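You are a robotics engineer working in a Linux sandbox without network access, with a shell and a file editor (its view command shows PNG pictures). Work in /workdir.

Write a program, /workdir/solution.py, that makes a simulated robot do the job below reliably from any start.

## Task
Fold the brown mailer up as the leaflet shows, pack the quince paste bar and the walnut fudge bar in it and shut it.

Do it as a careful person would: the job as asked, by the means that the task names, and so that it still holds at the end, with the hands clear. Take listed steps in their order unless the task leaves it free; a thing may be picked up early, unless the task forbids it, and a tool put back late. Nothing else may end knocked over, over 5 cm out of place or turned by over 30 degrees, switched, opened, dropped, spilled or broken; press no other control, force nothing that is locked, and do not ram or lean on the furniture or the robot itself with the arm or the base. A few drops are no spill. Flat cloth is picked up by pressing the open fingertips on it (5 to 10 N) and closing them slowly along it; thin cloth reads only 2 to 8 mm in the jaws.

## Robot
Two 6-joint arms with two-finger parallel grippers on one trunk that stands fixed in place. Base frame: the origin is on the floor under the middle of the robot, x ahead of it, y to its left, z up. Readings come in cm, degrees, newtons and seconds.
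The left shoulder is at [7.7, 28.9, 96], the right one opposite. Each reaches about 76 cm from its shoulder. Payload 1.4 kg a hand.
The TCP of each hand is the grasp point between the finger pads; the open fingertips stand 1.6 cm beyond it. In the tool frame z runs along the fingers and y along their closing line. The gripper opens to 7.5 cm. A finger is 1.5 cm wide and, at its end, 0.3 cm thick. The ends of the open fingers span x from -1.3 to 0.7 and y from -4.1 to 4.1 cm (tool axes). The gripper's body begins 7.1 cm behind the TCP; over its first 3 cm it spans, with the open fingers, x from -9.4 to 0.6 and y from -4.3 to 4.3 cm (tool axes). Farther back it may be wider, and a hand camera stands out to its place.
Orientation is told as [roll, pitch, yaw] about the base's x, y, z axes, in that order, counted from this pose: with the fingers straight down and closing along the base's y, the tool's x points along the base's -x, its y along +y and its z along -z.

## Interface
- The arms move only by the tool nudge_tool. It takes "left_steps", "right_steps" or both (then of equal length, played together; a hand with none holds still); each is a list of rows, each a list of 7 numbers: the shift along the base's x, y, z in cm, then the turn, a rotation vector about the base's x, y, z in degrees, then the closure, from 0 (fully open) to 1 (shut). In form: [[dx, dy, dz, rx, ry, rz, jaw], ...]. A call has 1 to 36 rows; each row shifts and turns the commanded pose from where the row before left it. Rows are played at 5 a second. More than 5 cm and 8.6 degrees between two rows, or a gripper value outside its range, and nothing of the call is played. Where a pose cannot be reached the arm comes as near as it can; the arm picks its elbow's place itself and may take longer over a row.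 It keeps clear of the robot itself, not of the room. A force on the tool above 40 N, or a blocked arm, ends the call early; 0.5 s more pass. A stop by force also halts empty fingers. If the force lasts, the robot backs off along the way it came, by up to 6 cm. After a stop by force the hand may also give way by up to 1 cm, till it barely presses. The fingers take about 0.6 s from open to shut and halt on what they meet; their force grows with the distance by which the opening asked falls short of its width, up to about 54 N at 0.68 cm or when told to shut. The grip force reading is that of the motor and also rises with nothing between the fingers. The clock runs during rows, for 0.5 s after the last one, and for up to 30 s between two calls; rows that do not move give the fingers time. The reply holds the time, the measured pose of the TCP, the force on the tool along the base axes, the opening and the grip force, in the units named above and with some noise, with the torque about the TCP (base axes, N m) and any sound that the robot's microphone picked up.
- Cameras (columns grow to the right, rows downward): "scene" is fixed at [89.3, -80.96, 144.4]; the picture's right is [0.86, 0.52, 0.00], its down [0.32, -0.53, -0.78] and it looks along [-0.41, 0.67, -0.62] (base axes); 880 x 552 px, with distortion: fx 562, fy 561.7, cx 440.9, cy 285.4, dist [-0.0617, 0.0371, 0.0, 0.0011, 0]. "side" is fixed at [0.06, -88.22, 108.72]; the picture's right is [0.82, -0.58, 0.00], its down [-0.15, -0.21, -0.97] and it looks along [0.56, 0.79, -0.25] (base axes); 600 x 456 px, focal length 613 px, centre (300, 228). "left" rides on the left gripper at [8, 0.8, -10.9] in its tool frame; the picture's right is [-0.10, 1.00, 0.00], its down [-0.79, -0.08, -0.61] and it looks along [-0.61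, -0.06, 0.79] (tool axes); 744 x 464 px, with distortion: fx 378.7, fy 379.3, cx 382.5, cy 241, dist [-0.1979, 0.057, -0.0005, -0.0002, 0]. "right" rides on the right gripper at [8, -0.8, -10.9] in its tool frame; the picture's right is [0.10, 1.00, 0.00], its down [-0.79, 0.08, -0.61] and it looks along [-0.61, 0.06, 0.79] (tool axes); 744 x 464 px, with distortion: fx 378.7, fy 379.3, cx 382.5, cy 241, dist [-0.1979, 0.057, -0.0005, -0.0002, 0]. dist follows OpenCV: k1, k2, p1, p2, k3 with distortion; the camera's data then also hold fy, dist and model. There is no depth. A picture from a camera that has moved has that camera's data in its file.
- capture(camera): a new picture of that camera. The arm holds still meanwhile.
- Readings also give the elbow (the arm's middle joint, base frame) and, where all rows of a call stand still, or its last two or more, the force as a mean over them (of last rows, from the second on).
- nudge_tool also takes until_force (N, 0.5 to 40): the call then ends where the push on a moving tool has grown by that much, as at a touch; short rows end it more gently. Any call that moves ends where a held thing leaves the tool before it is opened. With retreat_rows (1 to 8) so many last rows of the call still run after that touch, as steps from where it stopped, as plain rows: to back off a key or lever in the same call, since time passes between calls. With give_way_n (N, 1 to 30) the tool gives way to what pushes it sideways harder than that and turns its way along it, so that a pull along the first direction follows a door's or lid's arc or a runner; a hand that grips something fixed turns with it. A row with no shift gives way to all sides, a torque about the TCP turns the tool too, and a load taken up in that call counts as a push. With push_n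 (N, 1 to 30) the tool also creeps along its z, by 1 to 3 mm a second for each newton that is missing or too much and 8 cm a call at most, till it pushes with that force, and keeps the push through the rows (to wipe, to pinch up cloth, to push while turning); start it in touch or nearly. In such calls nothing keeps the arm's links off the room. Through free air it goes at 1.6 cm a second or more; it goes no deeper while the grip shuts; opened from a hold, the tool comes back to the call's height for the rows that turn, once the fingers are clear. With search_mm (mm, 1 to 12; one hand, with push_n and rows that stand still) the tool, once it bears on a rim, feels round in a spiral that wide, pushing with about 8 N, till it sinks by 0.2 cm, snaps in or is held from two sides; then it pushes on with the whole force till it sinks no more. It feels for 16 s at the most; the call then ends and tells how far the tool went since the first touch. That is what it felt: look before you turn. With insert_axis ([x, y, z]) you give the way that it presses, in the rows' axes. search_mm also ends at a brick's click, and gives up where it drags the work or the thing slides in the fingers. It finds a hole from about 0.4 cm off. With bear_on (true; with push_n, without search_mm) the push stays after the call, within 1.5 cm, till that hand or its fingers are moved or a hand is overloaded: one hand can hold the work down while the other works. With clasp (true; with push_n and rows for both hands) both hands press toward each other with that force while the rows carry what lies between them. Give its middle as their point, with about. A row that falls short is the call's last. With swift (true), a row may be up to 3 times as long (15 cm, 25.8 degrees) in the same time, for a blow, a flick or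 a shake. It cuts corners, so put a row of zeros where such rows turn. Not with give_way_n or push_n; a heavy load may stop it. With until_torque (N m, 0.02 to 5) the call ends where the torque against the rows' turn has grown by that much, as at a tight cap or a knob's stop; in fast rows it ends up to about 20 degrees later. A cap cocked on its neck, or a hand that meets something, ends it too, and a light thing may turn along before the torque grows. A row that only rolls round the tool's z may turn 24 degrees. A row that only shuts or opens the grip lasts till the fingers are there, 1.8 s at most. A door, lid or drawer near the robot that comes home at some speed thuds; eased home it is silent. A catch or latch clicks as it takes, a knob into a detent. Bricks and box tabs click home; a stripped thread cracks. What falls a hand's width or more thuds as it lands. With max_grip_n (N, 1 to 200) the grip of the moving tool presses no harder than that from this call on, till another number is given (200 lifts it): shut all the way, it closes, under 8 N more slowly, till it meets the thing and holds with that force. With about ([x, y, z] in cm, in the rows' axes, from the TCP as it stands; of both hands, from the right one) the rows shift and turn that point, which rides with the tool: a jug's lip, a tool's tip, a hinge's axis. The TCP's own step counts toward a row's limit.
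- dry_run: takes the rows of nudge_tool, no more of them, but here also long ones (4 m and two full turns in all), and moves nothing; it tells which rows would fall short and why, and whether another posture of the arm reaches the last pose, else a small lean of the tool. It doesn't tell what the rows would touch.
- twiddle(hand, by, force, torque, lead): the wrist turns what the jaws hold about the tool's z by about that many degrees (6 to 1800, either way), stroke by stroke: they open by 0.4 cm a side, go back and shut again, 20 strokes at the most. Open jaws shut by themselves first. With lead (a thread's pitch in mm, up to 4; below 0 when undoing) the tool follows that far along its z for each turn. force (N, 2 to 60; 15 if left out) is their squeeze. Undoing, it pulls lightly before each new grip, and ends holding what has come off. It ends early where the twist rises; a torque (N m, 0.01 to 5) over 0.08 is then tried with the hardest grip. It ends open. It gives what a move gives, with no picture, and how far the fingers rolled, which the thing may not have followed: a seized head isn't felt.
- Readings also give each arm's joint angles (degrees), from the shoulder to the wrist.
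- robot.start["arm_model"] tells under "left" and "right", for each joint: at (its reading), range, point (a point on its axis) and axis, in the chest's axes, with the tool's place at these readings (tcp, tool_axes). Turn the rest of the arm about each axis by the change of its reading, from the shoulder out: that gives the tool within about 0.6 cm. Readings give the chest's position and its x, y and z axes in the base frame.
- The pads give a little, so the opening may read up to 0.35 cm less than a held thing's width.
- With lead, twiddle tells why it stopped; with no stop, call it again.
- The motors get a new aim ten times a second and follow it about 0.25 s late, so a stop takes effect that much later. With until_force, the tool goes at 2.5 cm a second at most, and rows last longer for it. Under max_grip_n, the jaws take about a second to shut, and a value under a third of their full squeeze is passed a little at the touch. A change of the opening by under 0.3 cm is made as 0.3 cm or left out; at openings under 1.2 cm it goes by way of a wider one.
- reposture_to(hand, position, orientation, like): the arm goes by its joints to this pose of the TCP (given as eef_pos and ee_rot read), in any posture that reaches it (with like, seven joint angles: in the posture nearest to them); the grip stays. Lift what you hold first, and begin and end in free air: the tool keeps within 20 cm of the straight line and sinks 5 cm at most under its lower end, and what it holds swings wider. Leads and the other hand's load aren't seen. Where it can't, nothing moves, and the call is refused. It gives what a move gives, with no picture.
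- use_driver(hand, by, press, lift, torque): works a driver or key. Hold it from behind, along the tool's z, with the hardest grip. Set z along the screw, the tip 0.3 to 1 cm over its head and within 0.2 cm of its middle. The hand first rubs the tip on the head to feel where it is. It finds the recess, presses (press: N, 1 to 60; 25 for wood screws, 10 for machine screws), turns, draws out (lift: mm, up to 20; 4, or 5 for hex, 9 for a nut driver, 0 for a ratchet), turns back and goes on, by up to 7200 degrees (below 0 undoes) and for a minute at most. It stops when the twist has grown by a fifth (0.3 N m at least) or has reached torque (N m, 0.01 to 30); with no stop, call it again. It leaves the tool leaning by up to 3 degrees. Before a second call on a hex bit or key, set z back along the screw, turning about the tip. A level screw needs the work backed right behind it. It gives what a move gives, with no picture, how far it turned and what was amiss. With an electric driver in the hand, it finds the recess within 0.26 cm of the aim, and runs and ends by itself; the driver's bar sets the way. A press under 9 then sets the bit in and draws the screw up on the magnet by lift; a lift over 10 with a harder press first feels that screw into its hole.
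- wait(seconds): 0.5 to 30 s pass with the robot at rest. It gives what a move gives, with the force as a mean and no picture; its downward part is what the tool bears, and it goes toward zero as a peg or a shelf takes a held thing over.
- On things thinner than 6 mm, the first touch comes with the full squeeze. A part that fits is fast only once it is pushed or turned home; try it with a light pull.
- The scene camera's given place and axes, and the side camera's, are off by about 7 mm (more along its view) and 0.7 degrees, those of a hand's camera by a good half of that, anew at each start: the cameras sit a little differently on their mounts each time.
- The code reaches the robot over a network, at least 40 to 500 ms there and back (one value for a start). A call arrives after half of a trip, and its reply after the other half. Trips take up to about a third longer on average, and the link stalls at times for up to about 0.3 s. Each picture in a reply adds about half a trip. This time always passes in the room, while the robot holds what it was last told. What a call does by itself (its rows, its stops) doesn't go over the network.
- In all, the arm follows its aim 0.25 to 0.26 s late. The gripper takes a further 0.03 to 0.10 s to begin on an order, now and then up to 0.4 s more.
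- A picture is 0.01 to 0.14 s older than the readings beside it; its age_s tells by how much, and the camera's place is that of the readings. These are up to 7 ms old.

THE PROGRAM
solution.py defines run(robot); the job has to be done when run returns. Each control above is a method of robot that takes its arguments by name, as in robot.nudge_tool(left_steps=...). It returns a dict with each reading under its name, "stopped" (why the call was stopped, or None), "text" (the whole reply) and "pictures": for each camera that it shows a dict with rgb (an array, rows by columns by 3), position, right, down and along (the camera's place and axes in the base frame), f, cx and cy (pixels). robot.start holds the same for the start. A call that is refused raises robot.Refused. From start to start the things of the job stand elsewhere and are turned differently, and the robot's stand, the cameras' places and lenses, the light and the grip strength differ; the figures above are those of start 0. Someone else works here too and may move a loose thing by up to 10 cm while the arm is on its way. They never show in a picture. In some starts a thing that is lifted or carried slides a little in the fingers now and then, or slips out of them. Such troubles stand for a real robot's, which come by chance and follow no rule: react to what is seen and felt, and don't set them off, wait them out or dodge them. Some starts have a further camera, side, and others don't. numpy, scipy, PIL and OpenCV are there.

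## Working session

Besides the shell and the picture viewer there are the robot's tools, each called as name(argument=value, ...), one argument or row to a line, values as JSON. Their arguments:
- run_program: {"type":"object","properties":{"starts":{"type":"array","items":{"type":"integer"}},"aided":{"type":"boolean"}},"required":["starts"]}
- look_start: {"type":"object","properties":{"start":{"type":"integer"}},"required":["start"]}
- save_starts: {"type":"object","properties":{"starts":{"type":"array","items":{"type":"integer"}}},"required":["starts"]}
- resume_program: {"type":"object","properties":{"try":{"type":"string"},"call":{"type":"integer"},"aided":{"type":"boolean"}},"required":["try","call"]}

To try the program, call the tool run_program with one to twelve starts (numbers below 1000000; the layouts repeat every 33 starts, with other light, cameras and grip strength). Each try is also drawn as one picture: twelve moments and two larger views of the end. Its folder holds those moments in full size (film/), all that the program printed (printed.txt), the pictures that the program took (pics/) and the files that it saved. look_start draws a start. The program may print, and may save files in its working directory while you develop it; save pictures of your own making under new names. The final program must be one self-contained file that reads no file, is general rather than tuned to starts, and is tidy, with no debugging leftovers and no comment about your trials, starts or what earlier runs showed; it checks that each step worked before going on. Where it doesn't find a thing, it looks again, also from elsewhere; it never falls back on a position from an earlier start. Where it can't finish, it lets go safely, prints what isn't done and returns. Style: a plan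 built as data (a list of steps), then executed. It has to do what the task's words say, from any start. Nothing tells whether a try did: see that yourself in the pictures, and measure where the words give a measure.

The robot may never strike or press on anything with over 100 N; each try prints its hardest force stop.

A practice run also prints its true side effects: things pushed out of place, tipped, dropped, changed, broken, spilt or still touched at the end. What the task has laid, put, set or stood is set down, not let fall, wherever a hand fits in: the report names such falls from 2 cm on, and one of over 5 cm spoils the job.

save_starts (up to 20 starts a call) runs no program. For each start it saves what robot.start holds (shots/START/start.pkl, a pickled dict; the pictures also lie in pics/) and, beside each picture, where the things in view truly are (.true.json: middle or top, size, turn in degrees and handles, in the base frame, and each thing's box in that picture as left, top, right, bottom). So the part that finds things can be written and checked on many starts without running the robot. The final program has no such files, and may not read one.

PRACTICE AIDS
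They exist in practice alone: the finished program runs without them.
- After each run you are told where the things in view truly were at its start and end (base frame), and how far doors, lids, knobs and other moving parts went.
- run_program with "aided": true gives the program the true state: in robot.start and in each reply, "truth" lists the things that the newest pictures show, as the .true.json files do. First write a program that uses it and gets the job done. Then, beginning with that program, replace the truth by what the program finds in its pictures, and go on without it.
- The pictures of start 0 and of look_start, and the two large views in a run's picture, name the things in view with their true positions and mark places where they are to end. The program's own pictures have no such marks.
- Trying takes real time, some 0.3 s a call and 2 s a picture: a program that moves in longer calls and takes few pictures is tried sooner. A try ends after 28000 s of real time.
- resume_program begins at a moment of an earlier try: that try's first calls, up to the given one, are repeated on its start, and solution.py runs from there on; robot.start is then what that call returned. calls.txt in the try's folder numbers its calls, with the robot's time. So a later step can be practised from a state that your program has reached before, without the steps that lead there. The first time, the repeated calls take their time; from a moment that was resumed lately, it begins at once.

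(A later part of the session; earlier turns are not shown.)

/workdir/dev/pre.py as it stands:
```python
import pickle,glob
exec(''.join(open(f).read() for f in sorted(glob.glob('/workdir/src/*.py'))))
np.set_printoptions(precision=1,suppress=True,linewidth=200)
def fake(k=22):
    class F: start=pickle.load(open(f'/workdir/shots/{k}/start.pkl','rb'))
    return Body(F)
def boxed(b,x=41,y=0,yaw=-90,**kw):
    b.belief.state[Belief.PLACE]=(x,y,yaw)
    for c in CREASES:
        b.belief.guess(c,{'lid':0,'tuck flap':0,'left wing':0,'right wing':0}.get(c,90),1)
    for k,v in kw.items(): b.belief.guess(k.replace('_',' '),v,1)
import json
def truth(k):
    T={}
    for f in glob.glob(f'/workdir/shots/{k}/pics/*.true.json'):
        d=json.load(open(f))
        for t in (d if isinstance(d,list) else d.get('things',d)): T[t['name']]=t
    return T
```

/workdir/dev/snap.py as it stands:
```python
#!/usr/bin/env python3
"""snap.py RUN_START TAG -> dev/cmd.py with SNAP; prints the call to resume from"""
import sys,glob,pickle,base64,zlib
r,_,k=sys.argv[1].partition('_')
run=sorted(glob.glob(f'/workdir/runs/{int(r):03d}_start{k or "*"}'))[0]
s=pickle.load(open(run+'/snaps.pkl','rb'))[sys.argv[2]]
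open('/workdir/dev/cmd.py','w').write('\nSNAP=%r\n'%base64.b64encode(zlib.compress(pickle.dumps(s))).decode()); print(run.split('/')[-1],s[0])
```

```bash
cd /workdir && cat dev/h.py; echo ------; cat dev/go.sh dev/lg.sh; echo -----; cat dev/x.py; ls dev; ls runs | tail -20
```

```text
import pickle, base64, zlib, time, traceback
np.set_printoptions(precision=1, suppress=True, linewidth=200)
SHORT={'brown mailer ':'','left ':'L','right ':'R','front ':'f','back ':'b','inner wall':'in','outer wall':'out','wall top':'top','lid wing':'wing','tuck flap':'tuck'}
def short(k):
    for a,b in SHORT.items(): k=k.replace(a,b)
    return k
BARS={b.name:b for b in (QUINCE,FUDGE)}
LOGF=open('log.txt','w')
def log(*a): print(*a,file=LOGF,flush=True)
_print=print
def print(*a,**k):
    _print(*a,**k)
    if 'file' not in k: _print(*a,file=LOGF,flush=True)
def arm_data(a): return {q:(dict(vars(w)) if q=='aim' else w) for q,w in vars(a).items()}
class Spy:
    """wraps the robot: keeps truth and call count; the program itself never sees the truth"""
    def __init__(s,robot):
        s.robot=robot; s.start=robot.start; s.Refused=robot.Refused; s.T={}; s.n=0; s.r=robot.start; s.take(robot.start)
        s.snaps={}; s.pics=[]; s.last={}; s.tag=''; s.npic=0; s.fits=[]
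    def take(s,r):
        s.seen=[]
        for t in r.get('truth') or []:
            o=s.T.get(t['name']); s.T[t['name']]=t; s.seen.append(t['name'])
            if o and t['name'] in BARS and np.linalg.norm(np.subtract(o['centre'],t['centre']))>.4: log('   ',t['name'],np.round(t['centre'],1),'y%.0f t%.0f'%(t['yaw'],t.get('tilt',0)))
        if 'time' in r and 'left_eef_pos' in r: s.r=r
    def __getattr__(s,name):
        def f(**kw):
            r=getattr(s.robot,name)(**kw); s.n+=1; s.take(r)
            extra={k:v for k,v in r.items() if not k.startswith(('left_','right_','chest','left joints','right joints')) and k not in('stopped','text','time','truth','pictures','stops so far','taken')}
            if extra or r.get('stopped'): log('  EXTRA',s.n,name,extra,r.get('stopped'))
            return r
        return f
    def angle(s,c): return s.T.get('brown mailer '+c.replace('wing','lid wing'),{'now':np.nan})['now']
    def place(s):
        m=s.T.get('brown mailer',{'centre':[0,0,0],'yaw':0}); return np.r_[m['centre'][:2],m['yaw']]
    def M(s):
        m=s.T.get('brown mailer')
        return 'M(%.1f,%.1f,%.1f y%.0f t%.0f)'%(*m['centre'],m['yaw'],m['tilt']) if m else ''
    def changed(s):
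        o=[]
        for c in CREASES:
            v=s.angle(c)
            if abs(v-s.last.get(c,0))>=1.5: o.append('%s=%.0f'%(short(c),v)); s.last[c]=v
        m=s.T.get('brown mailer')
        if m:
            p=np.r_[m['centre'],m['yaw']/5,m['tilt']/5]
            if abs(p-s.last.get('M',0)).max()>.25: o.append(s.M()); s.last['M']=p
        return ' '.join(o)
    def errors(s,B,lim=3):
        e=B.place-s.place(); e[2]=wrap(e[2])
        return 'err(%.1f %.1f %.1f) '%tuple(e)+' '.join('%s=%.0f/%.0f'%(short(c),B.angle(c),s.angle(c)) for c in CREASES if abs(B.angle(c)-s.angle(c))>lim)
    def mark(s,b,tag):
        d={k:v for k,v in vars(b).items() if k not in('robot','arms','belief','pictures','bars','done') and not callable(v)}
        d['arms']={h:arm_data(a) for h,a in b.arms.items()}
        d['belief']={k:v for k,v in vars(b.belief).items() if k!='arms'}
        d['bars']={k.name:v for k,v in b.bars.items()}; d['done']={getattr(k,'name',k) for k in b.done}
        s.tag=tag; s.snaps[tag]=(s.n,tag,pickle.dumps(d)); pickle.dump(s.snaps,open('snaps.pkl','wb'))
def restore(b,blob):
    d=pickle.loads(blob)
    for h,a in d.pop('arms').items():
        a['aim']=Aim(**a['aim']); vars(b.arms[h]).update(a)
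    bd=d.pop('belief'); vars(b.belief).update(bd)
    if 'loose' not in bd and b.belief.jitter>1: b.belief.loose=[c for c in CREASES if 'top' not in c]
    b.bars={BARS[k]:v for k,v in d.pop('bars').items()}; b.done={BARS.get(k,k) for k in d.pop('done')}; vars(b).update(d)
S=None
def wrapped(cls,name):
    def deco(f):
        old=getattr(cls,name); setattr(cls,name,lambda *a,**k:f(old,*a,**k))
    return deco
WANT=[]
@wrapped(Body,'trace')
def _(old,b,routes,*a,**k):
    WANT[:]=[dict(zip(routes,x)) for x in zip(*routes.values())]
    try: return old(b,routes,*a,**k)
    finally: WANT.clear()
@wrapped(Body,'move')
def _(old,b,routes,*a,**k):
    try: return old(b,routes,*a,**k)
    finally:
        o=[]; W=WANT.pop(0) if WANT else None
        for h in routes:
            A=b.arms[h]; p=b.local(A.tip(A.aim.at)); e=p-b.local((W[h] if W else A.aim).point); F=turn(-UP*b.belief.place[2])@A.force
            o.append('%s(%.1f %.1f %.1f)'%(h[0],*p)+('e(%.1f %.1f %.1f)'%tuple(e) if np.linalg.norm(e)>.5 else '')+('F(%.0f %.0f %.0f)'%tuple(F) if np.linalg.norm(F)>5 else '')+('w%.2f g%.0f'%(A.opening,S.r[h+'_grasp_force']) if A.jaw>.85 and A.opening>.15 and S.r[h+'_grasp_force']>2 else ''))
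        who=[f.name for f in traceback.extract_stack() if f.name not in('_','<lambda>','move','trace','travel','against_holder')][-1]
        log(' ',S.n,who,' '.join(o),S.changed())
@wrapped(Body,'picture')
def _(old,b,camera):
    reply=b.robot.capture(camera=camera); shot=reply['pictures'][camera]; b.sounds.append(reply.get('heard',''))
    P=Picture(camera,shot,b.belief); P.number=len(S.pics)
    S.pics.append(dict(call=S.n,tag=S.tag,camera=camera,shot={k:v for k,v in shot.items() if k!='rgb'},arms={h:arm_data(a) for h,a in b.arms.items()},
                       state=b.belief.state.copy(),truth=dict(S.T),seen=list(S.seen)))
    return P
TALLY=[0,0]
@wrapped(Belief,'fit')
def _(old,B,pictures):
    r=old(B,pictures); TALLY[:]=r[2:]; return r
@wrapped(Belief,'learn')
def _(old,B,pictures,*a,**k):
    rec=dict(tag=S.tag,pics=[p.number for p in pictures],belief={k:(v.copy() if hasattr(v,'copy') else v) for k,v in vars(B).items() if k!='arms'},a=a,k=k)
    ok=old(B,pictures,*a,**k); rec['after']=B.state.copy(); S.fits.append(rec)
    seen,met=TALLY
    log(' look#%d'%(len(S.fits)-1),S.n,''.join(p.camera[0] for p in pictures),ok,'%d/%d'%(met,seen),S.errors(B),'|',S.changed())
    return ok
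@wrapped(Bar,'find')
def _(old,bar,pictures,*a,**k):
    place=old(bar,pictures,*a,**k); t=S.T.get(bar.name)
    e=None if place is None or not t else np.r_[place[:2]-t['centre'][:2],wrap(2*(place[2]-t['yaw']))/2]
    log(' bar',bar.name[:6],[p.number for p in pictures],place,'err',e)
    return place
def dump(): pickle.dump((S.pics,S.fits),open('looks.pkl','wb'))
def shadow(number,step):
    count=[0]
    def action(b):
        count[0]+=1; S.mark(b,'%d.%d'%(number,count[0])); dump()
        log('== %s %s call %d t%.0f'%(S.tag,step.goal,S.n,S.r['time']),S.M(),S.errors(b.belief))
        if STOP and number>=STOP[0]: raise KeyboardInterrupt
        return step.action(b)
    return replace(step,action=action)
STOP=[]
real_run=run
def boot(robot):
    global S
    S=Spy(robot); b=Body(S); first=0
    if 'SNAP' in globals():
        S.n,tag,blob=pickle.loads(zlib.decompress(base64.b64decode(SNAP))); restore(b,blob); first=int(tag.split('.')[0])
        b.pictures=[b.picture(c) for c in ('scene',)+HANDS]
    return b,first
def run(robot):
    global Body
    b,first=boot(robot); PLAN[:]=[shadow(i,st) for i,st in enumerate(PLAN)][first:]
    kind=Body; Body=lambda r:b; t0=time.process_time()
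    try: EXP(b) if 'EXP' in globals() else real_run(S)
    except KeyboardInterrupt: pass
    except Exception: print(traceback.format_exc()[-900:])
    finally: Body=kind; dump()
    print('END',S.tag,'call',S.n,'t%.0f'%S.r['time'],'cpu%.0f'%(time.process_time()-t0),'pics',len(S.pics),S.M(),S.errors(b.belief))
    print('tries',' '.join(k for k in S.snaps if not k.endswith('.1')))
def side_state(b,hand,t=''):
    o,tp,i=(S.angle(f'{hand} {n}') for n in ('outer wall','wall top','inner wall')); A=b.arms[hand]
    u=9.32+6.1*cos(o)+.68*cos(o+tp)+6.17*cos(o+tp+i); z=.15+6.1*sin(o)+.68*sin(o+tp)+6.17*sin(o+tp+i)
    print(t,'w%.2f g%.1f'%(A.opening,S.r[hand+'_grasp_force']),b.local(A.tip()),'Fz%.0f'%A.force[2],'%.1f %.1f %.1f tab %.2f %.2f'%(o,tp,i,u,z),
          'walls %.1f %.1f ears %.1f %.1f'%tuple(S.angle(n) for n in ('front wall','back wall',hand+' front ear',hand+' back ear')),S.M()[-14:],''.join(b.sounds))
------
#!/bin/bash
# go.sh [RUN TAG] : build the shadow version of solution.py (dev/x.py is appended)
cd /workdir
if [ -z "$1" ]; then echo > dev/cmd.py; else python3 dev/snap.py $1 $2 || exit; fi
touch dev/x.py; dev/mk.sh src/*.py dev/h.py dev/cmd.py dev/x.py
#!/bin/bash
# lg.sh RUN_START FROM TO [exclude regex]
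r=${1%_*}; k=${1#*_}; f=$(printf "/workdir/runs/%03d_start%s/log.txt" $r $k)
sed -n "/^== $2/,/^== $3/p" $f | grep -a -v -E "${4:-stand_back|let_go}" | sed 's/-0\.0\b/0/g; s/ 0\.0\b/ 0/g; s/(0\.0\b/(0/g; s/,74\.[12] /,/; s/ t0)/)/; s/ True / /; s/  */ /g' | cut -c1-${C:-170}
-----
avg.npy
bars0.py
clr.py
cmd.py
dry.py
fake.py
fr.py
geo.py
go.sh
h.py
lg.sh
mk.sh
mont.py
off.py
old
pic.py
poses.pkl
pre.py
rect.py
rect2.py
rep.py
res.py
show.py
snap.py
summ.py
t_bar.py
t_drag.py
t_fit.py
t_scan.py
templ.py
tops.py
two.py
v0.py
x.py
056_start22
057_start0
057_start13
057_start22
057_start8
058_start0
058_start10
058_start13
058_start21
058_start22
058_start8
059_start10
060_start10
061_start10
062_start0
062_start10
062_start15
062_start21
062_start22
062_start8
```

```bash
cd /workdir && for s in 0 8 10 15 21 22; do echo "--- $s"; grep -a -E "^==|EXTRA|cut short|strayed|not |END" runs/062_start$s/log.txt | cut -c1-190 | grep -v "heard" | head -48; done
```

```text
--- 0
== 0.1 find the mailer call 0 t0 M(47.2,-0.8,74.1 y-54 t0) err(-47.2 0.8 54.0) 
== 1.1 clear the quince paste bar out of the way call 23 t26 M(47.2,-0.8,74.1 y-54 t0) err(1.0 -0.2 0.0) 
== 2.1 clear the walnut fudge bar out of the way call 38 t53 M(47.2,-0.8,74.1 y-54 t0) err(1.0 -0.2 0.0) 
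== 3.1 lay the blank crosswise call 53 t81 M(47.2,-0.8,74.1 y-54 t0) err(1.0 -0.1 0.1) 
== 3.2 lay the blank crosswise call 71 t111 M(47.4,-4.5,74.2 y-40 t0) err(1.1 -0.2 -0.0) 
== 3.3 lay the blank crosswise call 89 t139 M(49.9,-6.9,74.2 y-25 t0) err(1.2 -0.1 0.5) 
== 3.4 lay the blank crosswise call 107 t167 M(49.7,-6.3,74.2 y5 t0) err(1.1 -0.2 -0.2) 
== 4.1 raise the front wall call 125 t190 M(42.3,-8.8,74.2 y0 t0) err(1.0 -0.2 -0.3) 
raise the front wall: the front wall does not come off the table
== 4.2 raise the front wall call 169 t260 M(42.6,-9.8,74.1 y0 t0) err(1.0 -0.2 -0.4) 
== 5.1 raise the back wall call 215 t337 M(42.6,-9.8,74.1 y0 t0) err(1.0 -0.2 -0.3) 
== 6.1 stand both walls upright call 282 t459 M(42.8,-9.3,74.2 y-1 t0) err(1.0 -0.4 0.4) 
== 7.1 turn the mailer to face the robot call 300 t495 M(42.8,-9.0,74.1 y0 t0) err(1.0 -0.3 -0.3) Lfear=-16/-10
== 7.2 turn the mailer to face the robot call 310 t519 M(40.6,-1.9,74.1 y-72 t0) err(1.2 -0.2 0.3) 
== 8.1 fold the left ears in call 320 t537 M(40.2,0.1,74.1 y-90 t0) err(1.1 -0.1 0.0) 
== 9.1 fold the right ears in call 354 t607 M(40.2,0.1,74.1 y-90 t0) err(1.1 -0.1 0.0) 
== 10.1 fold and lock the right side wall call 388 t676 M(40.2,0.1,74.1 y-90 t0) err(1.1 -0.1 0.1) fwall=75/79
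  EXTRA 430 nudge_tool {'stopped in row 4 (right hand)': 'the force on the tool passed its limit at 43 N (the readings are from after the stop); the commanded pose is now the measured one'} 
fold and lock the right side wall: the move was cut short (stopped in row 4 (right hand): the force on the tool passed its limit at 43 N (the readings are from after the stop); the commanded
== 10.2 fold and lock the right side wall call 441 t785 M(40.3,0.8,74.1 y-89 t0) err(1.0 -0.2 -0.3) Rfear=80/90 Rbear=81/90 Rout=95/90 Rtop=6/71 Rin=126/104
== 11.1 fold and lock the left side wall call 481 t877 M(40.7,0.9,74.1 y-89 t0) err(1.1 -0.1 -0.2) Rtop=90/93 Rin=90/86
  EXTRA 505 nudge_tool {'stopped in row 1 (left hand)': 'the held thing left the tool; the commanded pose is now the measured one'} stopped in row 1 (left hand): the held thing left the tool
  EXTRA 516 nudge_tool {'stopped in row 4 (left hand)': 'the force on the tool passed its limit at 43 N (the readings are from after the stop); the commanded pose is now the measured one'} s
fold and lock the left side wall: the move was cut short (stopped in row 4 (left hand): the force on the tool passed its limit at 43 N (the readings are from after the stop); the commanded p
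== 11.2 fold and lock the left side wall call 527 t964 M(40.8,0.1,74.1 y-89 t0) err(1.2 0.0 -0.4) Lfear=82/90 Lbear=80/90 Ltop=5/70 Lin=126/105 Rtop=90/93 Rin=90/86
  EXTRA 538 nudge_tool {'the right forearm leant on something, up to 8 N': ''} None
== 12.1 pack the quince paste bar call 560 t1032 M(40.9,0.0,74.1 y-90 t0) err(1.1 -0.0 0.0) Ltop=89/93 Lin=90/86 Rtop=90/93 Rin=90/86
pack the quince paste bar: the mailer is not to be seen
  EXTRA 572 nudge_tool {'stopped in row 5 (left hand)': "the force on the tool changed by as much as was asked; the commanded pose now lies on the row's line, as far along as the tool got"} 
  EXTRA 573 nudge_tool {'right hand out of reach, approached as far as the arm can': 'row 3 (row 3: joint 4 at its end (1 is at the shoulder); short by 0.9 cm and 1.0 degrees)'} None
== 12.2 pack the quince paste bar call 582 t1067 M(40.9,0.0,74.1 y-90 t0) err(1.2 -0.1 0.1) Ltop=89/93 Lin=90/86 Rtop=90/93
pack the quince paste bar: the mailer is not to be seen
  EXTRA 594 nudge_tool {'stopped in row 5 (left hand)': "the force on the tool changed by as much as was asked; the commanded pose now lies on the row's line, as far along as the tool got"} 
== 12.3 pack the quince paste bar call 603 t1098 M(40.9,0.0,74.1 y-90 t0) err(1.2 -0.1 0.1) Ltop=89/93 Lin=90/86 Rtop=90/93
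pack the quince paste bar: the mailer is not to be seen
  EXTRA 615 nudge_tool {'stopped in row 5 (left hand)': "the force on the tool changed by as much as was asked; the commanded pose now lies on the row's line, as far along as the tool got"} 
== 12.4 pack the quince paste bar call 624 t1129 M(40.9,0.0,74.1 y-90 t0) err(1.2 -0.1 0.1) Ltop=89/93 Lin=90/86 Rtop=90/93
pack the quince paste bar: the mailer is not to be seen
  EXTRA 636 nudge_tool {'stopped in row 5 (left hand)': "the force on the tool changed by as much as was asked; the commanded pose now lies on the row's line, as far along as the tool got"} 
END 12.4 call 645 t1159 cpu39 pics 144 M(40.9,0.0,74.1 y-90 t0) err(1.2 -0.1 0.1) Ltop=89/93 Lin=90/86 Rtop=90/93
--- 8
== 0.1 find the mailer call 0 t0 M(49.9,-20.4,74.1 y150 t0) err(-49.9 20.4 -150.0) 
== 1.1 clear the quince paste bar out of the way call 23 t26 M(49.9,-20.4,74.1 y150 t0) err(-0.2 -0.0 0.6) 
== 2.1 clear the walnut fudge bar out of the way call 46 t60 M(49.9,-20.4,74.1 y150 t0) err(-0.2 -0.0 0.7) 
== 3.1 lay the blank crosswise call 54 t67 M(49.9,-20.4,74.1 y150 t0) err(-0.2 -0.0 0.7) 
== 4.1 raise the front wall call 72 t94 M(43.5,9.3,74.2 y178 t0) err(-0.7 0.0 0.6) 
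  EXTRA 82 nudge_tool {'stopped in row 6 (left hand)': 'the arm was blocked (hand on something outside); the commanded pose is now the measured one'} stopped in row 6 (left hand): the arm wa
raise the front wall: the move was cut short (stopped in row 6 (left hand): the arm was blocked (hand on something outside); the commanded pose is now the measured one)
== 4.2 raise the front wall call 94 t130 M(43.6,9.2,74.2 y178 t0) err(-0.7 -0.1 0.6) 
  EXTRA 104 nudge_tool {'stopped in row 4 (left hand)': 'the arm was blocked (hand on something outside); the commanded pose is now the measured one'} stopped in row 4 (left hand): the arm w
raise the front wall: the move was cut short (stopped in row 4 (left hand): the arm was blocked (hand on something outside); the commanded pose is now the measured one)
== 4.3 raise the front wall call 116 t166 M(43.9,9.0,74.1 y178 t0) err(-0.6 -0.0 0.4) 
  EXTRA 126 nudge_tool {'stopped in row 3 (left hand)': 'the arm was blocked (hand on something outside); the commanded pose is now the measured one'} stopped in row 3 (left hand): the arm w
raise the front wall: the move was cut short (stopped in row 3 (left hand): the arm was blocked (hand on something outside); the commanded pose is now the measured one)
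END 4.3 call 138 t201 cpu9 pics 48 M(44.1,8.8,74.2 y178 t0) err(-0.6 -0.0 0.5) 
--- 10
== 0.1 find the mailer call 0 t0 M(40.8,0.0,74.1 y-73 t0) err(-40.8 0.0 73.0) 
== 1.1 clear the quince paste bar out of the way call 23 t25 M(40.8,0.0,74.1 y-73 t0) err(0.0 0.5 0.7) 
== 2.1 clear the walnut fudge bar out of the way call 38 t53 M(40.8,0.0,74.1 y-73 t0) err(0.0 0.4 0.7) 
== 2.2 clear the walnut fudge bar out of the way call 51 t76 M(40.3,0.2,74.2 y-75 t0) err(0.1 0.4 0.5) 
== 3.1 lay the blank crosswise call 66 t104 M(40.2,0.3,74.1 y-76 t0) err(0.1 0.4 0.8) 
== 3.2 lay the blank crosswise call 84 t133 M(41.7,-5.1,74.2 y-42 t0) err(0.1 0.3 0.2) 
== 3.3 lay the blank crosswise call 102 t158 M(42.9,-7.2,74.2 y-39 t0) err(0.1 0.3 0.2) 
== 3.4 lay the blank crosswise call 120 t184 M(43.1,-8.1,74.2 y-34 t0) err(0.1 0.4 0.2) 
  EXTRA 133 nudge_tool {'left hand out of reach, approached as far as the arm can': "row 3 (row 3: the arm would meet the robot's body; short by 0.8 cm and 1.0 degrees)"} None
lay the blank crosswise: the move was cut short (left hand out of reach, approached as far as the arm can: row 3 (row 3: the arm would meet the robot's body; short by 0.8 cm and 1.0 degrees)
== 3.5 lay the blank crosswise call 145 t219 M(43.3,-8.1,74.2 y-6 t0) err(0.1 0.5 0.7) 
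== 4.1 raise the front wall call 163 t240 M(38.3,-9.1,74.2 y0 t0) err(0.1 0.3 0.2) 
  EXTRA 174 nudge_tool {'right hand out of reach, approached as far as the arm can': 'row 3 (row 3: the arm would meet the other arm; short by 0.3 cm and 1.0 degrees)'} None
raise the front wall: the move was cut short (right hand out of reach, approached as far as the arm can: row 3 (row 3: the arm would meet the other arm; short by 0.3 cm and 1.0 degrees))
  EXTRA 180 nudge_tool {'right hand out of reach, approached as far as the arm can': 'row 2 (row 2: the arm would meet the other arm; short by 1.6 cm and 0.0 degrees)'} None
== 4.2 raise the front wall call 186 t277 M(36.3,-6.6,74.2 y-3 t0) err(0.2 0.2 0.3) 
== 5.1 raise the back wall call 207 t315 M(36.3,-6.6,74.2 y-3 t0) err(0.1 0.4 0.2) 
  EXTRA 220 nudge_tool {'left hand out of reach, approached as far as the arm can': 'row 1 (row 1: the arm would meet the other arm; short by 0.4 cm and 0.0 degrees)'} None
raise the back wall: the move was cut short (left hand out of reach, approached as far as the arm can: row 1 (row 1: the arm would meet the other arm; short by 0.4 cm and 0.0 degrees))
  EXTRA 224 nudge_tool {'the right forearm leant on something, up to 8 N': ''} None
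== 5.2 raise the back wall call 232 t354 M(35.7,-12.6,74.2 y5 t0) err(0.1 0.4 0.5) Lin=-31/-0
== 6.1 stand both walls upright call 259 t412 M(35.7,-12.0,74.1 y5 t0) err(0.1 0.2 0.3) Lin=-30/-0
== 7.1 turn the mailer to face the robot call 277 t448 M(35.5,-11.3,74.1 y4 t0) err(0.0 0.4 0.2) Lfear=-8/-1 Lin=-29/-0 Rfear=-4/-1
== 7.2 turn the mailer to face the robot call 287 t470 M(39.5,-3.8,74.1 y-62 t0) err(0.1 0.5 0.5) 
== 8.1 fold the left ears in call 297 t489 M(41.0,-0.3,74.1 y-90 t0) err(0.1 0.5 0.2) 
== 9.1 fold the right ears in call 331 t556 M(41.0,-0.3,74.1 y-90 t0) err(0.1 0.4 0.2) 
== 10.1 fold and lock the right side wall call 365 t623 M(41.0,-0.3,74.1 y-90 t0) err(0.1 0.5 0.2) 
== 11.1 fold and lock the left side wall call 428 t754 M(41.3,0.1,74.1 y-90 t0) err(0.1 0.5 0.3) Rtop=89/93 Rin=90/86
== 12.1 pack the quince paste bar call 484 t862 M(41.2,0.0,74.1 y-91 t0) err(0.2 0.4 0.1) Ltop=90/93 Lin=90/86 Rtop=90/93 Rin=90/86
== 13.1 pack the walnut fudge bar call 505 t897 M(40.7,0.0,74.1 y-90 t0) err(0.2 0.5 -0.4) Ltop=90/93 Lin=90/86 Rtop=90/93 Rin=90/86
== 13.2 pack the walnut fudge bar call 530 t933 M(40.7,0.0,74.1 y-90 t0) err(0.2 0.4 -0.5) Ltop=90/93 Lin=90/86 Rtop=90/93 Rin=90/86
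== 13.3 pack the walnut fudge bar call 541 t947 M(40.7,0.0,74.1 y-90 t0) err(0.2 0.5 -0.4) Ltop=90/93 Lin=90/86 Rtop=90/93 Rin=90/86
== 13.4 pack the walnut fudge bar call 552 t961 M(40.7,0.0,74.1 y-90 t0) err(0.2 0.5 -0.4) Ltop=90/93 Lin=90/86 Rtop=90/93 Rin=90/86
END 13.4 call 563 t975 cpu31 pics 129 M(40.7,0.0,74.1 y-90 t0) err(0.2 0.5 -0.4) Ltop=90/93 Lin=90/86 Rtop=90/93 Rin=90/86
--- 15
== 0.1 find the mailer call 0 t0 M(35.8,-0.2,74.1 y-100 t0) err(-35.8 0.2 100.0) 
== 1.1 clear the quince paste bar out of the way call 23 t26 M(35.8,-0.2,74.1 y-100 t0) err(0.4 0.1 -0.1) 
== 2.1 clear the walnut fudge bar out of the way call 38 t52 M(35.8,-0.2,74.1 y-100 t0) err(0.4 0.1 -0.1) 
== 3.1 lay the blank crosswise call 61 t84 M(35.8,-0.2,74.1 y-100 t0) err(0.5 0.1 -0.1) 
== 4.1 raise the front wall call 79 t112 M(38.5,9.1,74.2 y179 t0) err(0.2 0.4 0.7) 
  EXTRA 91 nudge_tool {'left hand out of reach, approached as far as the arm can': 'row 1 (row 1: the arm would meet the other arm; short by 0.5 cm and 0.0 degrees)'} None
raise the front wall: the move was cut short (left hand out of reach, approached as far as the arm can: row 1 (row 1: the arm would meet the other arm; short by 0.5 cm and 0.0 degrees))
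  EXTRA 98 nudge_tool {'left hand out of reach, approached as far as the arm can': 'row 13 (row 13: joint 4 at its end (1 is at the shoulder); short by 0.6 cm and 2.0 degrees)'} None
== 4.2 raise the front wall call 104 t155 M(36.8,7.3,74.2 y-179 t0) err(0.4 0.3 0.7) fwall=0/10
  EXTRA 116 nudge_tool {'left hand out of reach, approached as far as the arm can': 'row 1 (row 1: the arm would meet the other arm; short by 0.6 cm and 1.0 degrees)'} None
raise the front wall: the move was cut short (left hand out of reach, approached as far as the arm can: row 1 (row 1: the arm would meet the other arm; short by 0.6 cm and 1.0 degrees))
== 4.3 raise the front wall call 128 t193 M(35.7,5.9,74.2 y-177 t0) err(0.4 0.4 0.5) 
== 5.1 raise the back wall call 149 t232 M(35.7,5.9,74.2 y-177 t0) err(0.3 0.3 0.5) 
raise the back wall: the mailer is not to be seen
== 5.2 raise the back wall call 177 t278 M(35.7,6.1,74.2 y-177 t0) err(0.2 0.3 0.7) 
  EXTRA 182 nudge_tool {'the right forearm leant on something, up to 4 N': ''} None
  EXTRA 183 nudge_tool {'the right forearm leant on something, up to 4 N': ''} None
== 6.1 stand both walls upright call 204 t338 M(35.7,6.1,74.1 y-177 t0) err(0.2 0.3 0.8) 
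stand both walls upright: the right hand has strayed from its way
== 6.2 stand both walls upright call 217 t364 M(35.8,5.4,74.1 y-175 t0) err(0.2 0.4 0.4) 
stand both walls upright: the right hand has strayed from its way
== 6.3 stand both walls upright call 230 t388 M(35.9,4.8,74.1 y-174 t0) err(0.1 0.3 0.3) 
stand both walls upright: the right hand has strayed from its way
END 6.3 call 243 t414 cpu16 pics 65 M(35.9,4.1,74.1 y-173 t0) err(0.2 0.3 0.8) 
--- 21
== 0.1 find the mailer call 0 t0 M(44.3,-10.6,74.1 y165 t0) err(-44.3 10.6 -165.0) 
== 1.1 clear the quince paste bar out of the way call 23 t33 M(44.3,-10.6,74.1 y165 t0) err(0.0 0.5 0.1) 
== 2.1 clear the walnut fudge bar out of the way call 54 t81 M(44.3,-10.6,74.1 y165 t0) err(0.0 0.5 0.1) 
== 3.1 lay the blank crosswise call 58 t85 M(44.3,-10.6,74.1 y165 t0) err(0.0 0.5 0.1) 
== 4.1 raise the front wall call 76 t116 M(41.4,8.2,74.2 y-180 t0) err(-0.1 0.5 0.4) 
  EXTRA 87 nudge_tool {'left hand out of reach, approached as far as the arm can': 'row 1 (row 1: the arm would meet the other arm; short by 0.6 cm and 2.0 degrees)'} None
raise the front wall: the move was cut short (left hand out of reach, approached as far as the arm can: row 1 (row 1: the arm would meet the other arm; short by 0.6 cm and 2.0 degrees))
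  EXTRA 91 nudge_tool {'the right forearm leant on something, up to 4 N': ''} None
== 4.2 raise the front wall call 99 t160 M(40.2,6.8,74.2 y-178 t0) err(0.0 0.6 0.2) 
== 5.1 raise the back wall call 120 t205 M(40.3,6.8,74.1 y-178 t0) err(-0.1 0.6 0.3) 
  EXTRA 132 nudge_tool {'stopped in row 3 (left hand)': 'the arm was blocked (hand on something outside); the commanded pose is now the measured one'} stopped in row 3 (left hand): the arm w
raise the back wall: the move was cut short (stopped in row 3 (left hand): the arm was blocked (hand on something outside); the commanded pose is now the measured one)
== 5.2 raise the back wall call 144 t250 M(40.3,7.0,74.2 y-178 t0) err(-0.1 0.6 0.2) tuck=0/8
== 5.3 raise the back wall call 188 t353 M(40.3,7.0,74.1 y-178 t0) err(-0.1 0.5 0.5) bwall=55/61 lid=8/-0
== 6.1 stand both walls upright call 208 t399 M(40.3,7.0,74.1 y-178 t0) err(-0.1 0.5 0.6) 
== 7.1 turn the mailer to face the robot call 226 t440 M(40.0,6.6,74.1 y-178 t0) err(-0.2 0.6 0.3) Lfear=-14/-17
== 7.2 turn the mailer to face the robot call 236 t466 M(40.8,1.1,74.1 y-108 t0) err(0.0 0.4 -0.3) 
== 8.1 fold the left ears in call 246 t487 M(41.3,-0.7,74.1 y-90 t0) err(-0.1 0.5 -0.5) 
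== 9.1 fold the right ears in call 280 t565 M(41.3,-0.7,74.1 y-90 t0) err(-0.1 0.5 -0.5) 
== 9.2 fold the right ears in call 314 t645 M(41.3,-0.7,74.1 y-90 t0) err(-0.1 0.5 -0.4) Rfear=84/88
== 10.1 fold and lock the right side wall call 336 t697 M(41.3,-0.7,74.1 y-90 t0) err(-0.0 0.5 -0.5) 
  EXTRA 390 nudge_tool {'stopped in row 3 (right hand)': 'the force on the tool passed its limit at 40 N (the readings are from after the stop); the commanded pose is now the measured one'} 
fold and lock the right side wall: the move was cut short (stopped in row 3 (right hand): the force on the tool passed its limit at 40 N (the readings are from after the stop); the commanded
== 10.2 fold and lock the right side wall call 401 t845 M(41.1,-0.9,74.1 y-88 t0) err(0.0 0.5 -0.4) tuck=33/36 Rfear=84/90 Rbear=81/90 Rout=93/90 Rtop=4/71 Rin=142/104
== 11.1 fold and lock the left side wall call 441 t948 M(41.8,-0.7,74.1 y-88 t0) err(0.0 0.6 0.0) Rtop=89/93 Rin=90/86
== 12.1 pack the quince paste bar call 497 t1076 M(42.6,-1.4,74.1 y-89 t0) err(0.1 0.6 0.2) Ltop=90/93 Lin=90/86 Rtop=89/93 Rin=90/86
== 13.1 pack the walnut fudge bar call 518 t1119 M(42.2,-1.4,74.1 y-88 t0) err(0.0 0.5 -0.3) Ltop=90/93 Lin=90/86 Rtop=89/93 Rin=90/86
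== 13.2 pack the walnut fudge bar call 539 t1164 M(42.2,-1.4,74.1 y-88 t0) err(0.0 0.5 -0.4) Ltop=90/93 Lin=90/86 Rtop=89/93 Rin=90/86
== 13.3 pack the walnut fudge bar call 550 t1182 M(42.2,-1.4,74.1 y-88 t0) err(0.0 0.6 -0.3) Ltop=90/93 Lin=90/86 Rtop=89/93 Rin=90/86
== 13.4 pack the walnut fudge bar call 561 t1200 M(42.2,-1.4,74.1 y-88 t0) err(0.0 0.5 -0.3) Ltop=90/93 Lin=90/86 Rtop=89/93 Rin=90/86
END 13.4 call 572 t1218 cpu31 pics 124 M(42.2,-1.4,74.1 y-88 t0) err(0.0 0.6 -0.2) Ltop=90/93 Lin=90/86 Rtop=89/93 Rin=90/86
--- 22
== 0.1 find the mailer call 0 t0 M(42.1,-17.7,74.1 y6 t0) err(-42.1 17.7 -6.0) 
== 1.1 clear the quince paste bar out of the way call 23 t27 M(42.1,-17.7,74.1 y6 t0) err(-0.2 -0.1 -0.1) 
== 2.1 clear the walnut fudge bar out of the way call 38 t58 M(42.1,-17.7,74.1 y6 t0) err(-0.2 -0.1 -0.1) 
== 3.1 lay the blank crosswise call 42 t61 M(42.1,-17.7,74.1 y6 t0) err(-0.2 -0.1 -0.1) 
== 4.1 raise the front wall call 60 t84 M(39.4,-9.1,74.2 y0 t0) err(-0.2 -0.0 0.3) 
== 5.1 raise the back wall call 118 t183 M(39.4,-9.1,74.1 y0 t0) err(-0.2 -0.0 0.3) 
== 6.1 stand both walls upright call 161 t272 M(39.2,-9.3,74.1 y0 t0) err(-0.2 -0.2 0.2) 
== 7.1 turn the mailer to face the robot call 179 t310 M(39.1,-8.8,74.1 y0 t0) err(-0.3 -0.1 0.2) lid=-6/-3 Lfear=-8/-5
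== 7.2 turn the mailer to face the robot call 189 t334 M(40.9,-3.2,74.1 y-71 t0) err(-0.2 0.0 -0.2) 
== 8.1 fold the left ears in call 199 t353 M(40.6,0.0,74.1 y-90 t0) err(-0.1 0.0 0.6) 
== 9.1 fold the right ears in call 233 t424 M(40.6,0.0,74.1 y-90 t0) err(-0.1 -0.0 0.6) 
== 10.1 fold and lock the right side wall call 267 t496 M(40.6,0.0,74.1 y-90 t0) err(-0.1 -0.0 0.7) 
  EXTRA 321 nudge_tool {'stopped in row 3 (right hand)': 'the force on the tool passed its limit at 40 N (the readings are from after the stop); the commanded pose is now the measured one'} 
fold and lock the right side wall: the move was cut short (stopped in row 3 (right hand): the force on the tool passed its limit at 40 N (the readings are from after the stop); the commanded
== 10.2 fold and lock the right side wall call 332 t629 M(39.9,-0.4,74.1 y-88 t0) err(-0.1 0.1 -0.1) Rfear=83/90 Rbear=80/90 Rout=94/90 Rtop=8/71 Rin=148/104
fold and lock the right side wall: the right hand has strayed from its way
== 10.3 fold and lock the right side wall call 363 t701 M(41.6,3.2,74.1 y-86 t0) err(-0.2 -0.0 -0.2) Rfear=82/87 Rbear=80/84 Rtop=9/34 Rin=89/64
fold and lock the right side wall: the right hand has strayed from its way
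END 10.3 call 394 t773 cpu22 pics 78 M(42.7,7.0,74.1 y-85 t0) err(-0.2 -0.1 0.4) Rfear=77/87 Rbear=79/83 Rtop=9/33 Rin=89/65
```

```bash
cd /workdir && for s in 21 8; do echo "--- $s"; C=200 dev/lg.sh 62_$s 4.1 4.2 | head -22 | cut -c1-150; done; echo --- 0;  C=150 dev/lg.sh 62_0 4.1 4.2 | head -52
```

```text
--- 21
== 4.1 raise the front wall call 76 t116 M(41.4,8.2,y-180) err(-0.1 0.5 0.4) 
 77 raise_front_wall r(2.6 5.9 10.1) 
 78 hold_down r(2.8 2.1 1.2) 
 79 hold_down r(2.7 2.3 0.9)e(-0.3 0.3 0.6)F(1 3 24) 
 80 pry l(2.9 -13.3 6.1) 
 81 pry l(3.1 -13.1 0.7) 
 82 pry l(3.1 -11.7 0.2)F(-2 -16 4) r(2.8 2.3 0.8)e(-0.2 0.3 0.5)F(3 10 24) 
 83 pry l(3.1 -11.7 0.1)F(0 -15 -0) r(2.9 2.3 0.8)e(-0.1 0.3 0.5)F(2 11 24) 
 84 pry l(3.1 -11.7 0.9)F(-0 -15 -1) r(2.8 2.3 0.9)e(-0.2 0.3 0.6)F(2 11 24) fwall=7
 85 pry l(3.2 -11.5 1.7)F(-1 -16 -1) r(2.9 2.3 0.8)e(-0.1 0.3 0.5)F(0 11 25) fwall=15
 86 pry l(3.2 -10.8 3.3)F(0 -14 2) r(2.9 2.3 0.8)e(-0.1 0.3 0.5)F(0 10 24) fwall=31
 EXTRA 87 nudge_tool {'left hand out of reach, approached as far as the arm can': 'row 1 (row 1: the arm would meet the other arm; short by 0.6 cm and
 87 pry l(3.0 -8.6 3.4)F(-0 -16 2) r(3.0 2.4 0.4)F(1 11 25) 
raise the front wall: the move was cut short (left hand out of reach, approached as far as the arm can: row 1 (row 1: the arm would meet the other arm
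 EXTRA 91 nudge_tool {'the right forearm leant on something, up to 4 N': ''} None
 look#11 99 slr 829/937 err(0 0.6 0.2) | 
== 4.2 raise the front wall call 99 t160 M(40.2,6.8,y-178) err(0 0.6 0.2) 
--- 8
== 4.1 raise the front wall call 72 t94 M(43.5,9.3,y178) err(-0.7 0 0.6) 
 73 raise_front_wall r(2.8 5.9 10.2) 
 74 hold_down r(2.9 2.2 1.3) 
 75 hold_down r(3.0 2.2 0.7)F(-1 1 22) Rfear=0 M(43.5,9.3,y178)
 76 pry l(2.6 -13.2 6.2) 
 77 pry l(3.2 -12.9 0.8) 
 78 pry l(3.2 -11.7 0.1)F(-0 -15 4) r(3.0 2.2 0.7)F(-1 9 24) 
 79 pry l(3.2 -11.7 0.1)F(-0 -17 2) r(3.0 2.2 0.7)F(-0 7 24) 
 80 pry l(3.2 -11.7 0.8)F(1 -16 -1) r(3.0 2.2 0.7)F(0 9 23) fwall=7
 81 pry l(3.2 -11.6 1.5)e(0.2 -0.1 -0.7)F(-2 -16 -2) r(3.0 2.2 0.7)F(-1 10 23) fwall=13
 EXTRA 82 nudge_tool {'stopped in row 6 (left hand)': 'the arm was blocked (hand on something outside); the commanded pose is now the measured one'} s
 82 pry l(3.4 -10.1 1.7) r(3.6 2.2 0.8) fwall=-1
raise the front wall: the move was cut short (stopped in row 6 (left hand): the arm was blocked (hand on something outside); the commanded pose is now
 look#11 94 slr 762/942 err(-0.7 -0.1 0.6) | 
== 4.2 raise the front wall call 94 t130 M(43.6,9.2,y178) err(-0.7 -0.1 0.6) 
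--- 0
== 4.1 raise the front wall call 125 t190 M(42.3,-8.8,y0) err(1.0 -0.2 -0.3) 
 126 raise_front_wall l(-2.9 6.2 10.2) 
 127 hold_down l(-2.9 2.5 1.3) 
 128 hold_down l(-2.8 2.7 0.8)e(0.2 0.7 0.5)F(-1 2 22) 
 129 pry r(-3.0 -13.4 5.9) 
 130 pry r(-3.0 -13.0 0.7) 
 131 pry r(-3.1 -11.8 0)F(-0 -15 4) l(-2.9 2.7 0.8)e(0.1 0.7 0.5)F(-1 11 25) 
 132 pry r(-3.1 -11.8 0)F(-1 -16 2) l(-2.9 2.7 0.8)e(0.1 0.7 0.5)F(-1 11 24) 
 133 pry r(-3.2 -11.7 0.7)F(0 -16 -2) l(-2.9 2.7 0.8)e(0.1 0.7 0.5)F(-0 9 24) fwall=7
 134 pry r(-3.1 -3.8 3.0)e(-0.1 7.7 0.7) l(-2.9 2.6 0.8)e(0.1 0.6 0.5)F(-0 11 26) fwall=0
 135 pry r(-3.2 -7.9 9.6) l(-2.8 2.6 0.8)e(0.2 0.6 0.5)F(-1 3 24) 
 look#20 138 slr 337/399 err(1.0 -0.3 0) | 
 139 pry r(-2.9 -13.3 5.9) 
 140 pry r(-2.9 -12.9 0.5) 
 141 pry r(-3.2 -11.7 0)F(-2 -16 3) l(-2.9 2.9 0.8)e(0.1 0.7 0.5)F(-3 11 23) 
 142 pry r(-3.1 -11.7 0)F(-2 -16 1) l(-2.9 2.9 0.8)e(0.1 0.7 0.5)F(-2 11 24) 
 143 pry r(-3.2 -11.6 0.7)F(0 -17 -1) l(-2.9 2.8 0.8)e(0.1 0.7 0.5)F(-1 11 24) fwall=7
 144 pry r(-3.2 -11.4 1.5)e(-0.2 0.1 -0.7)F(-0 -17 -1) l(-2.9 2.8 0.8)e(0.1 0.7 0.5)F(-1 10 24) fwall=14
 145 pry r(-2.3 -2.4 3.9)e(0.7 8.8 0.5) l(-2.9 2.8 0.8)e(0.1 0.6 0.5)F(-1 9 23) fwall=0
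 146 pry r(-2.3 -6.3 10.6) l(-2.8 2.8 0.8)e(0.2 0.6 0.5)F(-1 2 24) 
 look#21 149 slr 338/402 err(1.0 -0.3 0) | 
 150 pry r(-2.7 -13.2 6.0) 
 151 pry r(-3.0 -12.9 0.7) 
 152 pry r(-3.1 -11.7 0)F(-1 -18 4) l(-2.9 2.8 0.8)e(0.1 0.6 0.5)F(-2 13 23) 
 153 pry r(-3.1 -11.6 0)F(-1 -18 1) l(-2.9 2.8 0.8)e(0.1 0.6 0.5)F(-1 13 23) 
 154 pry r(-3.1 -11.6 0.6)e(-0.1 0.1 -0.5)F(-0 -16 -1) l(-2.9 2.8 0.8)e(0.1 0.6 0.5)F(1 12 23) fwall=6
 155 pry r(-3.2 -3.8 2.8)e(-0.2 7.7 0.5) l(-2.8 2.2 0.8)e(0.2 0 0.5)F(-0 8 19) fwall=0 M(42.5,-9.5,y0)
 156 pry r(-3.4 -7.9 9.3) l(-2.5 1.8 0.8)e(0.5 -0.4 0.5)F(-0 -0 23) M(42.6,-9.9,y0)
 look#22 159 slr 325/399 err(1.0 -0.2 0) | 
raise the front wall: the front wall does not come off the table
 look#23 169 slr 754/951 err(1.0 -0.2 -0.4) | 
== 4.2 raise the front wall call 169 t260 M(42.6,-9.8,y0) err(1.0 -0.2 -0.4) 
```

```bash
cd /workdir && ls runs/062_start8 && sed -n 80,84p runs/062_start8/calls.txt | cut -c1-300; C=150 dev/lg.sh 62_8 4.2 4.4 | grep -a -E "pry|==" | cut -c1-130; echo; C=150 dev/lg.sh 62_21 5.1 5.2 | head -16 | cut -c1-130; cat dev/rep.py | head -40
```

```text
calls.txt
film
film.png
log.txt
looks.pkl
pics
printed.txt
snaps.pkl
solution.py
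80 111.0 s nudge_tool
81 112.8 s nudge_tool
82 114.6 s nudge_tool
83 116.0 s nudge_tool
84 117.4 s nudge_tool
== 4.2 raise the front wall call 94 t130 M(43.6,9.2,y178) err(-0.7 -0.1 0.6) 
 98 pry l(2.8 -13.2 6.0) 
 99 pry l(3.2 -13.0 0.8) 
 100 pry l(3.1 -11.7 0.1)F(1 -15 3) r(2.8 2.1 0.7)F(0 8 23) 
 101 pry l(3.1 -11.7 0.1)F(1 -16 1) r(2.8 2.1 0.7)F(1 9 22) 
 102 pry l(3.1 -11.7 0.8)F(-0 -15 -2) r(2.8 2.1 0.7)F(-1 8 23) fwall=6
 103 pry l(3.1 -11.6 1.6)e(0.1 -0.1 -0.6)F(-1 -17 -1) r(2.8 2.1 0.7)F(-0 9 23) fwall=14
 104 pry l(3.3 -10.1 1.9) r(3.3 2.1 0.8) fwall=0
== 4.3 raise the front wall call 116 t166 M(43.9,9.0,y178) err(-0.6 0 0.4) 
 120 pry l(2.8 -13.2 6.1) 
 121 pry l(3.0 -13.0 0.8) 
 122 pry l(3.1 -11.7 0.1)F(-0 -16 3) r(3.0 2.2 0.7)F(2 9 24) 
 123 pry l(3.1 -11.7 0.1)F(1 -16 2) r(3.0 2.2 0.7)F(1 9 23) 
 124 pry l(3.1 -11.7 0.8)F(-0 -17 -1) r(3.0 2.2 0.7)F(-1 7 22) fwall=7
 125 pry l(3.1 -11.6 1.4)e(0.1 -0.1 -0.8)F(1 -16 -1) r(3.0 2.2 0.7)F(1 9 24) fwall=13
 126 pry l(3.3 -10.1 1.7) r(3.5 2.2 0.8) fwall=1

== 5.1 raise the back wall call 120 t205 M(40.3,6.8,y-178) err(-0.1 0.6 0.3) 
 121 raise_back_wall l(-0.3 -5.7 13.1) r(0 32.0 12.2) 
 122 raise_back_wall l(0 10.1 9.0) 
 123 hold_down l(2.9 17.3 1.1) 
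 124 hold_down l(2.8 17.2 0.8)e(-0.2 -0.3 0.5)F(1 -3 24) 
 125 pry r(3.1 29.8 6.1) 
 126 pry r(3.1 29.5 0.8) 
 127 pry r(3.1 28.1 0.1)F(-1 16 5) l(2.9 17.2 0.8)e(-0.1 -0.3 0.5)F(1 -11 24) 
 128 pry r(3.1 28.1 0.1)F(-0 15 1) l(2.9 17.2 0.8)e(-0.1 -0.3 0.5)F(1 -11 24) 
 129 pry r(3.2 28.0 0.8)F(-0 15 -2) l(2.9 17.2 0.8)e(-0.1 -0.3 0.5)F(-1 -11 25) tuck=8
 130 pry r(3.2 27.8 1.7)F(-0 16 -1) l(2.9 17.2 0.8)e(-0.1 -0.3 0.5)F(-0 -10 25) tuck=18
 131 pry r(3.2 27.6 2.4)e(0.2 0 -0.5)F(2 15 2) l(2.9 17.2 0.8)e(-0.1 -0.3 0.5)F(0 -11 24) tuck=25
 EXTRA 132 nudge_tool {'stopped in row 3 (left hand)': 'the arm was blocked (hand on something outside); the commanded pose is now
 132 pry r(3.2 26.1 2.7) l(3.5 17.2 0.7) tuck=8
raise the back wall: the move was cut short (stopped in row 3 (left hand): the arm was blocked (hand on something outside); the co
 look#13 144 slr 829/1009 err(-0.1 0.6 0.2) tuck=0/8 | 
exec(open('/workdir/dev/pre.py').read())
import os
class Run:
    def __init__(s,name):
        r,k=name.split('_'); s.dir=f'/workdir/runs/{int(r):03d}_start{k}'; s.k=int(k)
        s.pics,s.fits=pickle.load(open(s.dir+'/looks.pkl','rb'))
        s.files=sorted((f for f in glob.glob(s.dir+'/pics/*.png') if not os.path.basename(f).startswith('000')),key=lambda f:int(os.path.basename(f).split('_')[0]))[-len(s.pics):]
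    def belief(s,i,data=None):
        p=s.pics[i]; arms={}
        for h,d in p['arms'].items():
            a=Arm.__new__(Arm); vars(a).update(d); arms[h]=a
        B=Belief(arms); B.state=p['state'].copy()
        if data: vars(B).update({k:(v.copy() if hasattr(v,'copy') else v) for k,v in data.items()})
        return B
    def rgb(s,i): return cv2.imread(s.files[i])[...,::-1]
    def picture(s,i):
        P=Picture(s.pics[i]['camera'],dict(s.pics[i]['shot'],rgb=s.rgb(i)),s.belief(i)); P.rgb=s.rgb(i); P.truth=s.pics[i]['truth']; return P
    def fit(s,n):
        f=s.fits[n]; return s.belief(f['pics'][0],f['belief']),[s.picture(i) for i in f['pics']]
def true_state(T):
    m=T['brown mailer']; return np.r_[m['centre'][:2],m['yaw']],np.array([T.get('brown mailer '+c.replace('wing','lid wing'),{'now':0})['now'] for c in CREASES])
def sheet(ims,cols=2,W=700,name='/workdir/view/s.jpg'):
    H=int(W*.627); out=[]
    for im in ims:
        if im.ndim==2: im=np.stack([im]*3,-1)
        s=min(W/im.shape[1],H/im.shape[0]); im=cv2.resize(np.ascontiguousarray(im.astype(np.uint8)),None,fx=s,fy=s,interpolation=cv2.INTER_AREA if s<1 else cv2.INTER_CUBIC)[:H,:W]
        c=np.zeros((H,W,3),np.uint8); c[:im.shape[0],:im.shape[1]]=im; out.append(c)
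    while len(out)%cols: out.append(out[0]*0)
    cv2.imwrite(name,np.vstack([np.hstack(out[i:i+cols]) for i in range(0,len(out),cols)])[...,::-1],[1,88])
def grey(like): return np.nan_to_num(like,nan=.3)*255
def draw(P,place,angles,colour=(0,255,0),im=None):
    im=P.rgb.copy() if im is None else im; poses=panel_poses(place,angles)
    for n,p in PANELS.items():
        for q in P.project(carry(poses[n],p.rim)): cv2.circle(im,tuple(int(x) for x in q),0,colour,-1)
    return im
def crop(P,im,place,half=17,z=6):
    c=P.project(vec(place[0],place[1],74+z)); r=int(half*P.focal[0]/np.linalg.norm(P.place[:3,3]-vec(place[0],place[1],78)))
    return cv2.getRectSubPix(np.ascontiguousarray(im),(int(2*r*1.3),int(2*r*1.3*.627)),tuple(map(float,c)))
```

```bash
cd /workdir && cat dev/pre.py | head -60; cat dev/fake.py | head -70
```

```text
import pickle,glob
exec(''.join(open(f).read() for f in sorted(glob.glob('/workdir/src/*.py'))))
np.set_printoptions(precision=1,suppress=True,linewidth=200)
def fake(k=22):
    class F: start=pickle.load(open(f'/workdir/shots/{k}/start.pkl','rb'))
    return Body(F)
def boxed(b,x=41,y=0,yaw=-90,**kw):
    b.belief.state[Belief.PLACE]=(x,y,yaw)
    for c in CREASES:
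        b.belief.guess(c,{'lid':0,'tuck flap':0,'left wing':0,'right wing':0}.get(c,90),1)
    for k,v in kw.items(): b.belief.guess(k.replace('_',' '),v,1)
import json
def truth(k):
    T={}
    for f in glob.glob(f'/workdir/shots/{k}/pics/*.true.json'):
        d=json.load(open(f))
        for t in (d if isinstance(d,list) else d.get('things',d)): T[t['name']]=t
    return T
class Fake:
    class Refused(Exception): pass
    def __init__(s,k):
        s.start=pickle.load(open(f'/workdir/shots/{k}/start.pkl','rb')); s.rows=0; s.looks=0; s.T=truth(k); s.held=None
        s.bars={b:np.r_[s.T[b.name]['centre'][:2],s.T[b.name]['yaw']] for b in (QUINCE,FUDGE)}
    def __getattr__(s,n): return lambda **k:{'stopped':None}
WATCH=[]
def play(b,arms,commands,**o):
    F.rows+=len(commands); F.body=b
    for w in WATCH: w(b,arms,commands)
    for a,(c,j) in zip(arms,commands[-1]):
        a.command=a.chain(c)[0]; a.asked=c; a.jaw=j; a.joints=a.goal; a.reading=a.chain(a.goal)[0]; a.opening=7.5*(1-j)
        if o.get('max_grip_n')==BAR_GRIP and j==1:
            near=min(F.bars,key=lambda q:np.linalg.norm(F.bars[q][:2]-a.tip()[:2]))
            if np.linalg.norm(F.bars[near][:2]-a.tip()[:2])<3: F.held=(a.name,near)
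        if F.held and F.held[0]==a.name:
            if j<1: F.held=None
            else: a.opening=4.5; x=a.true_pose()[:3,0]; F.bars[F.held[1]]=np.r_[a.tip()[:2],np.degrees(np.arctan2(x[1],x[0]))]
    b.sounds.append('click')
Body.play=play; Body.read=lambda b,r:None
def _pic(b,c): F.looks+=1
Body.picture=_pic
def _find(B,*a): m=F.T['brown mailer']; B.reset(Belief.PLACE,[*m['centre'][:2],m['yaw']],1)
Belief.find=_find; Belief.learn=lambda B,*a,**k:True; Belief.see_fingertips=lambda B,p:None
Bar.find=lambda bar,*a,**k:F.bars[bar].copy()
_rake=rake
def rake(b,h,place,*a):
    _rake(b,h,place,*a); near=min(F.bars,key=lambda q:np.linalg.norm(F.bars[q][:2]-place[:2])); F.bars[near][:2]+=12*homeward(b,h,vec(*place[:2],0))[:2]
```

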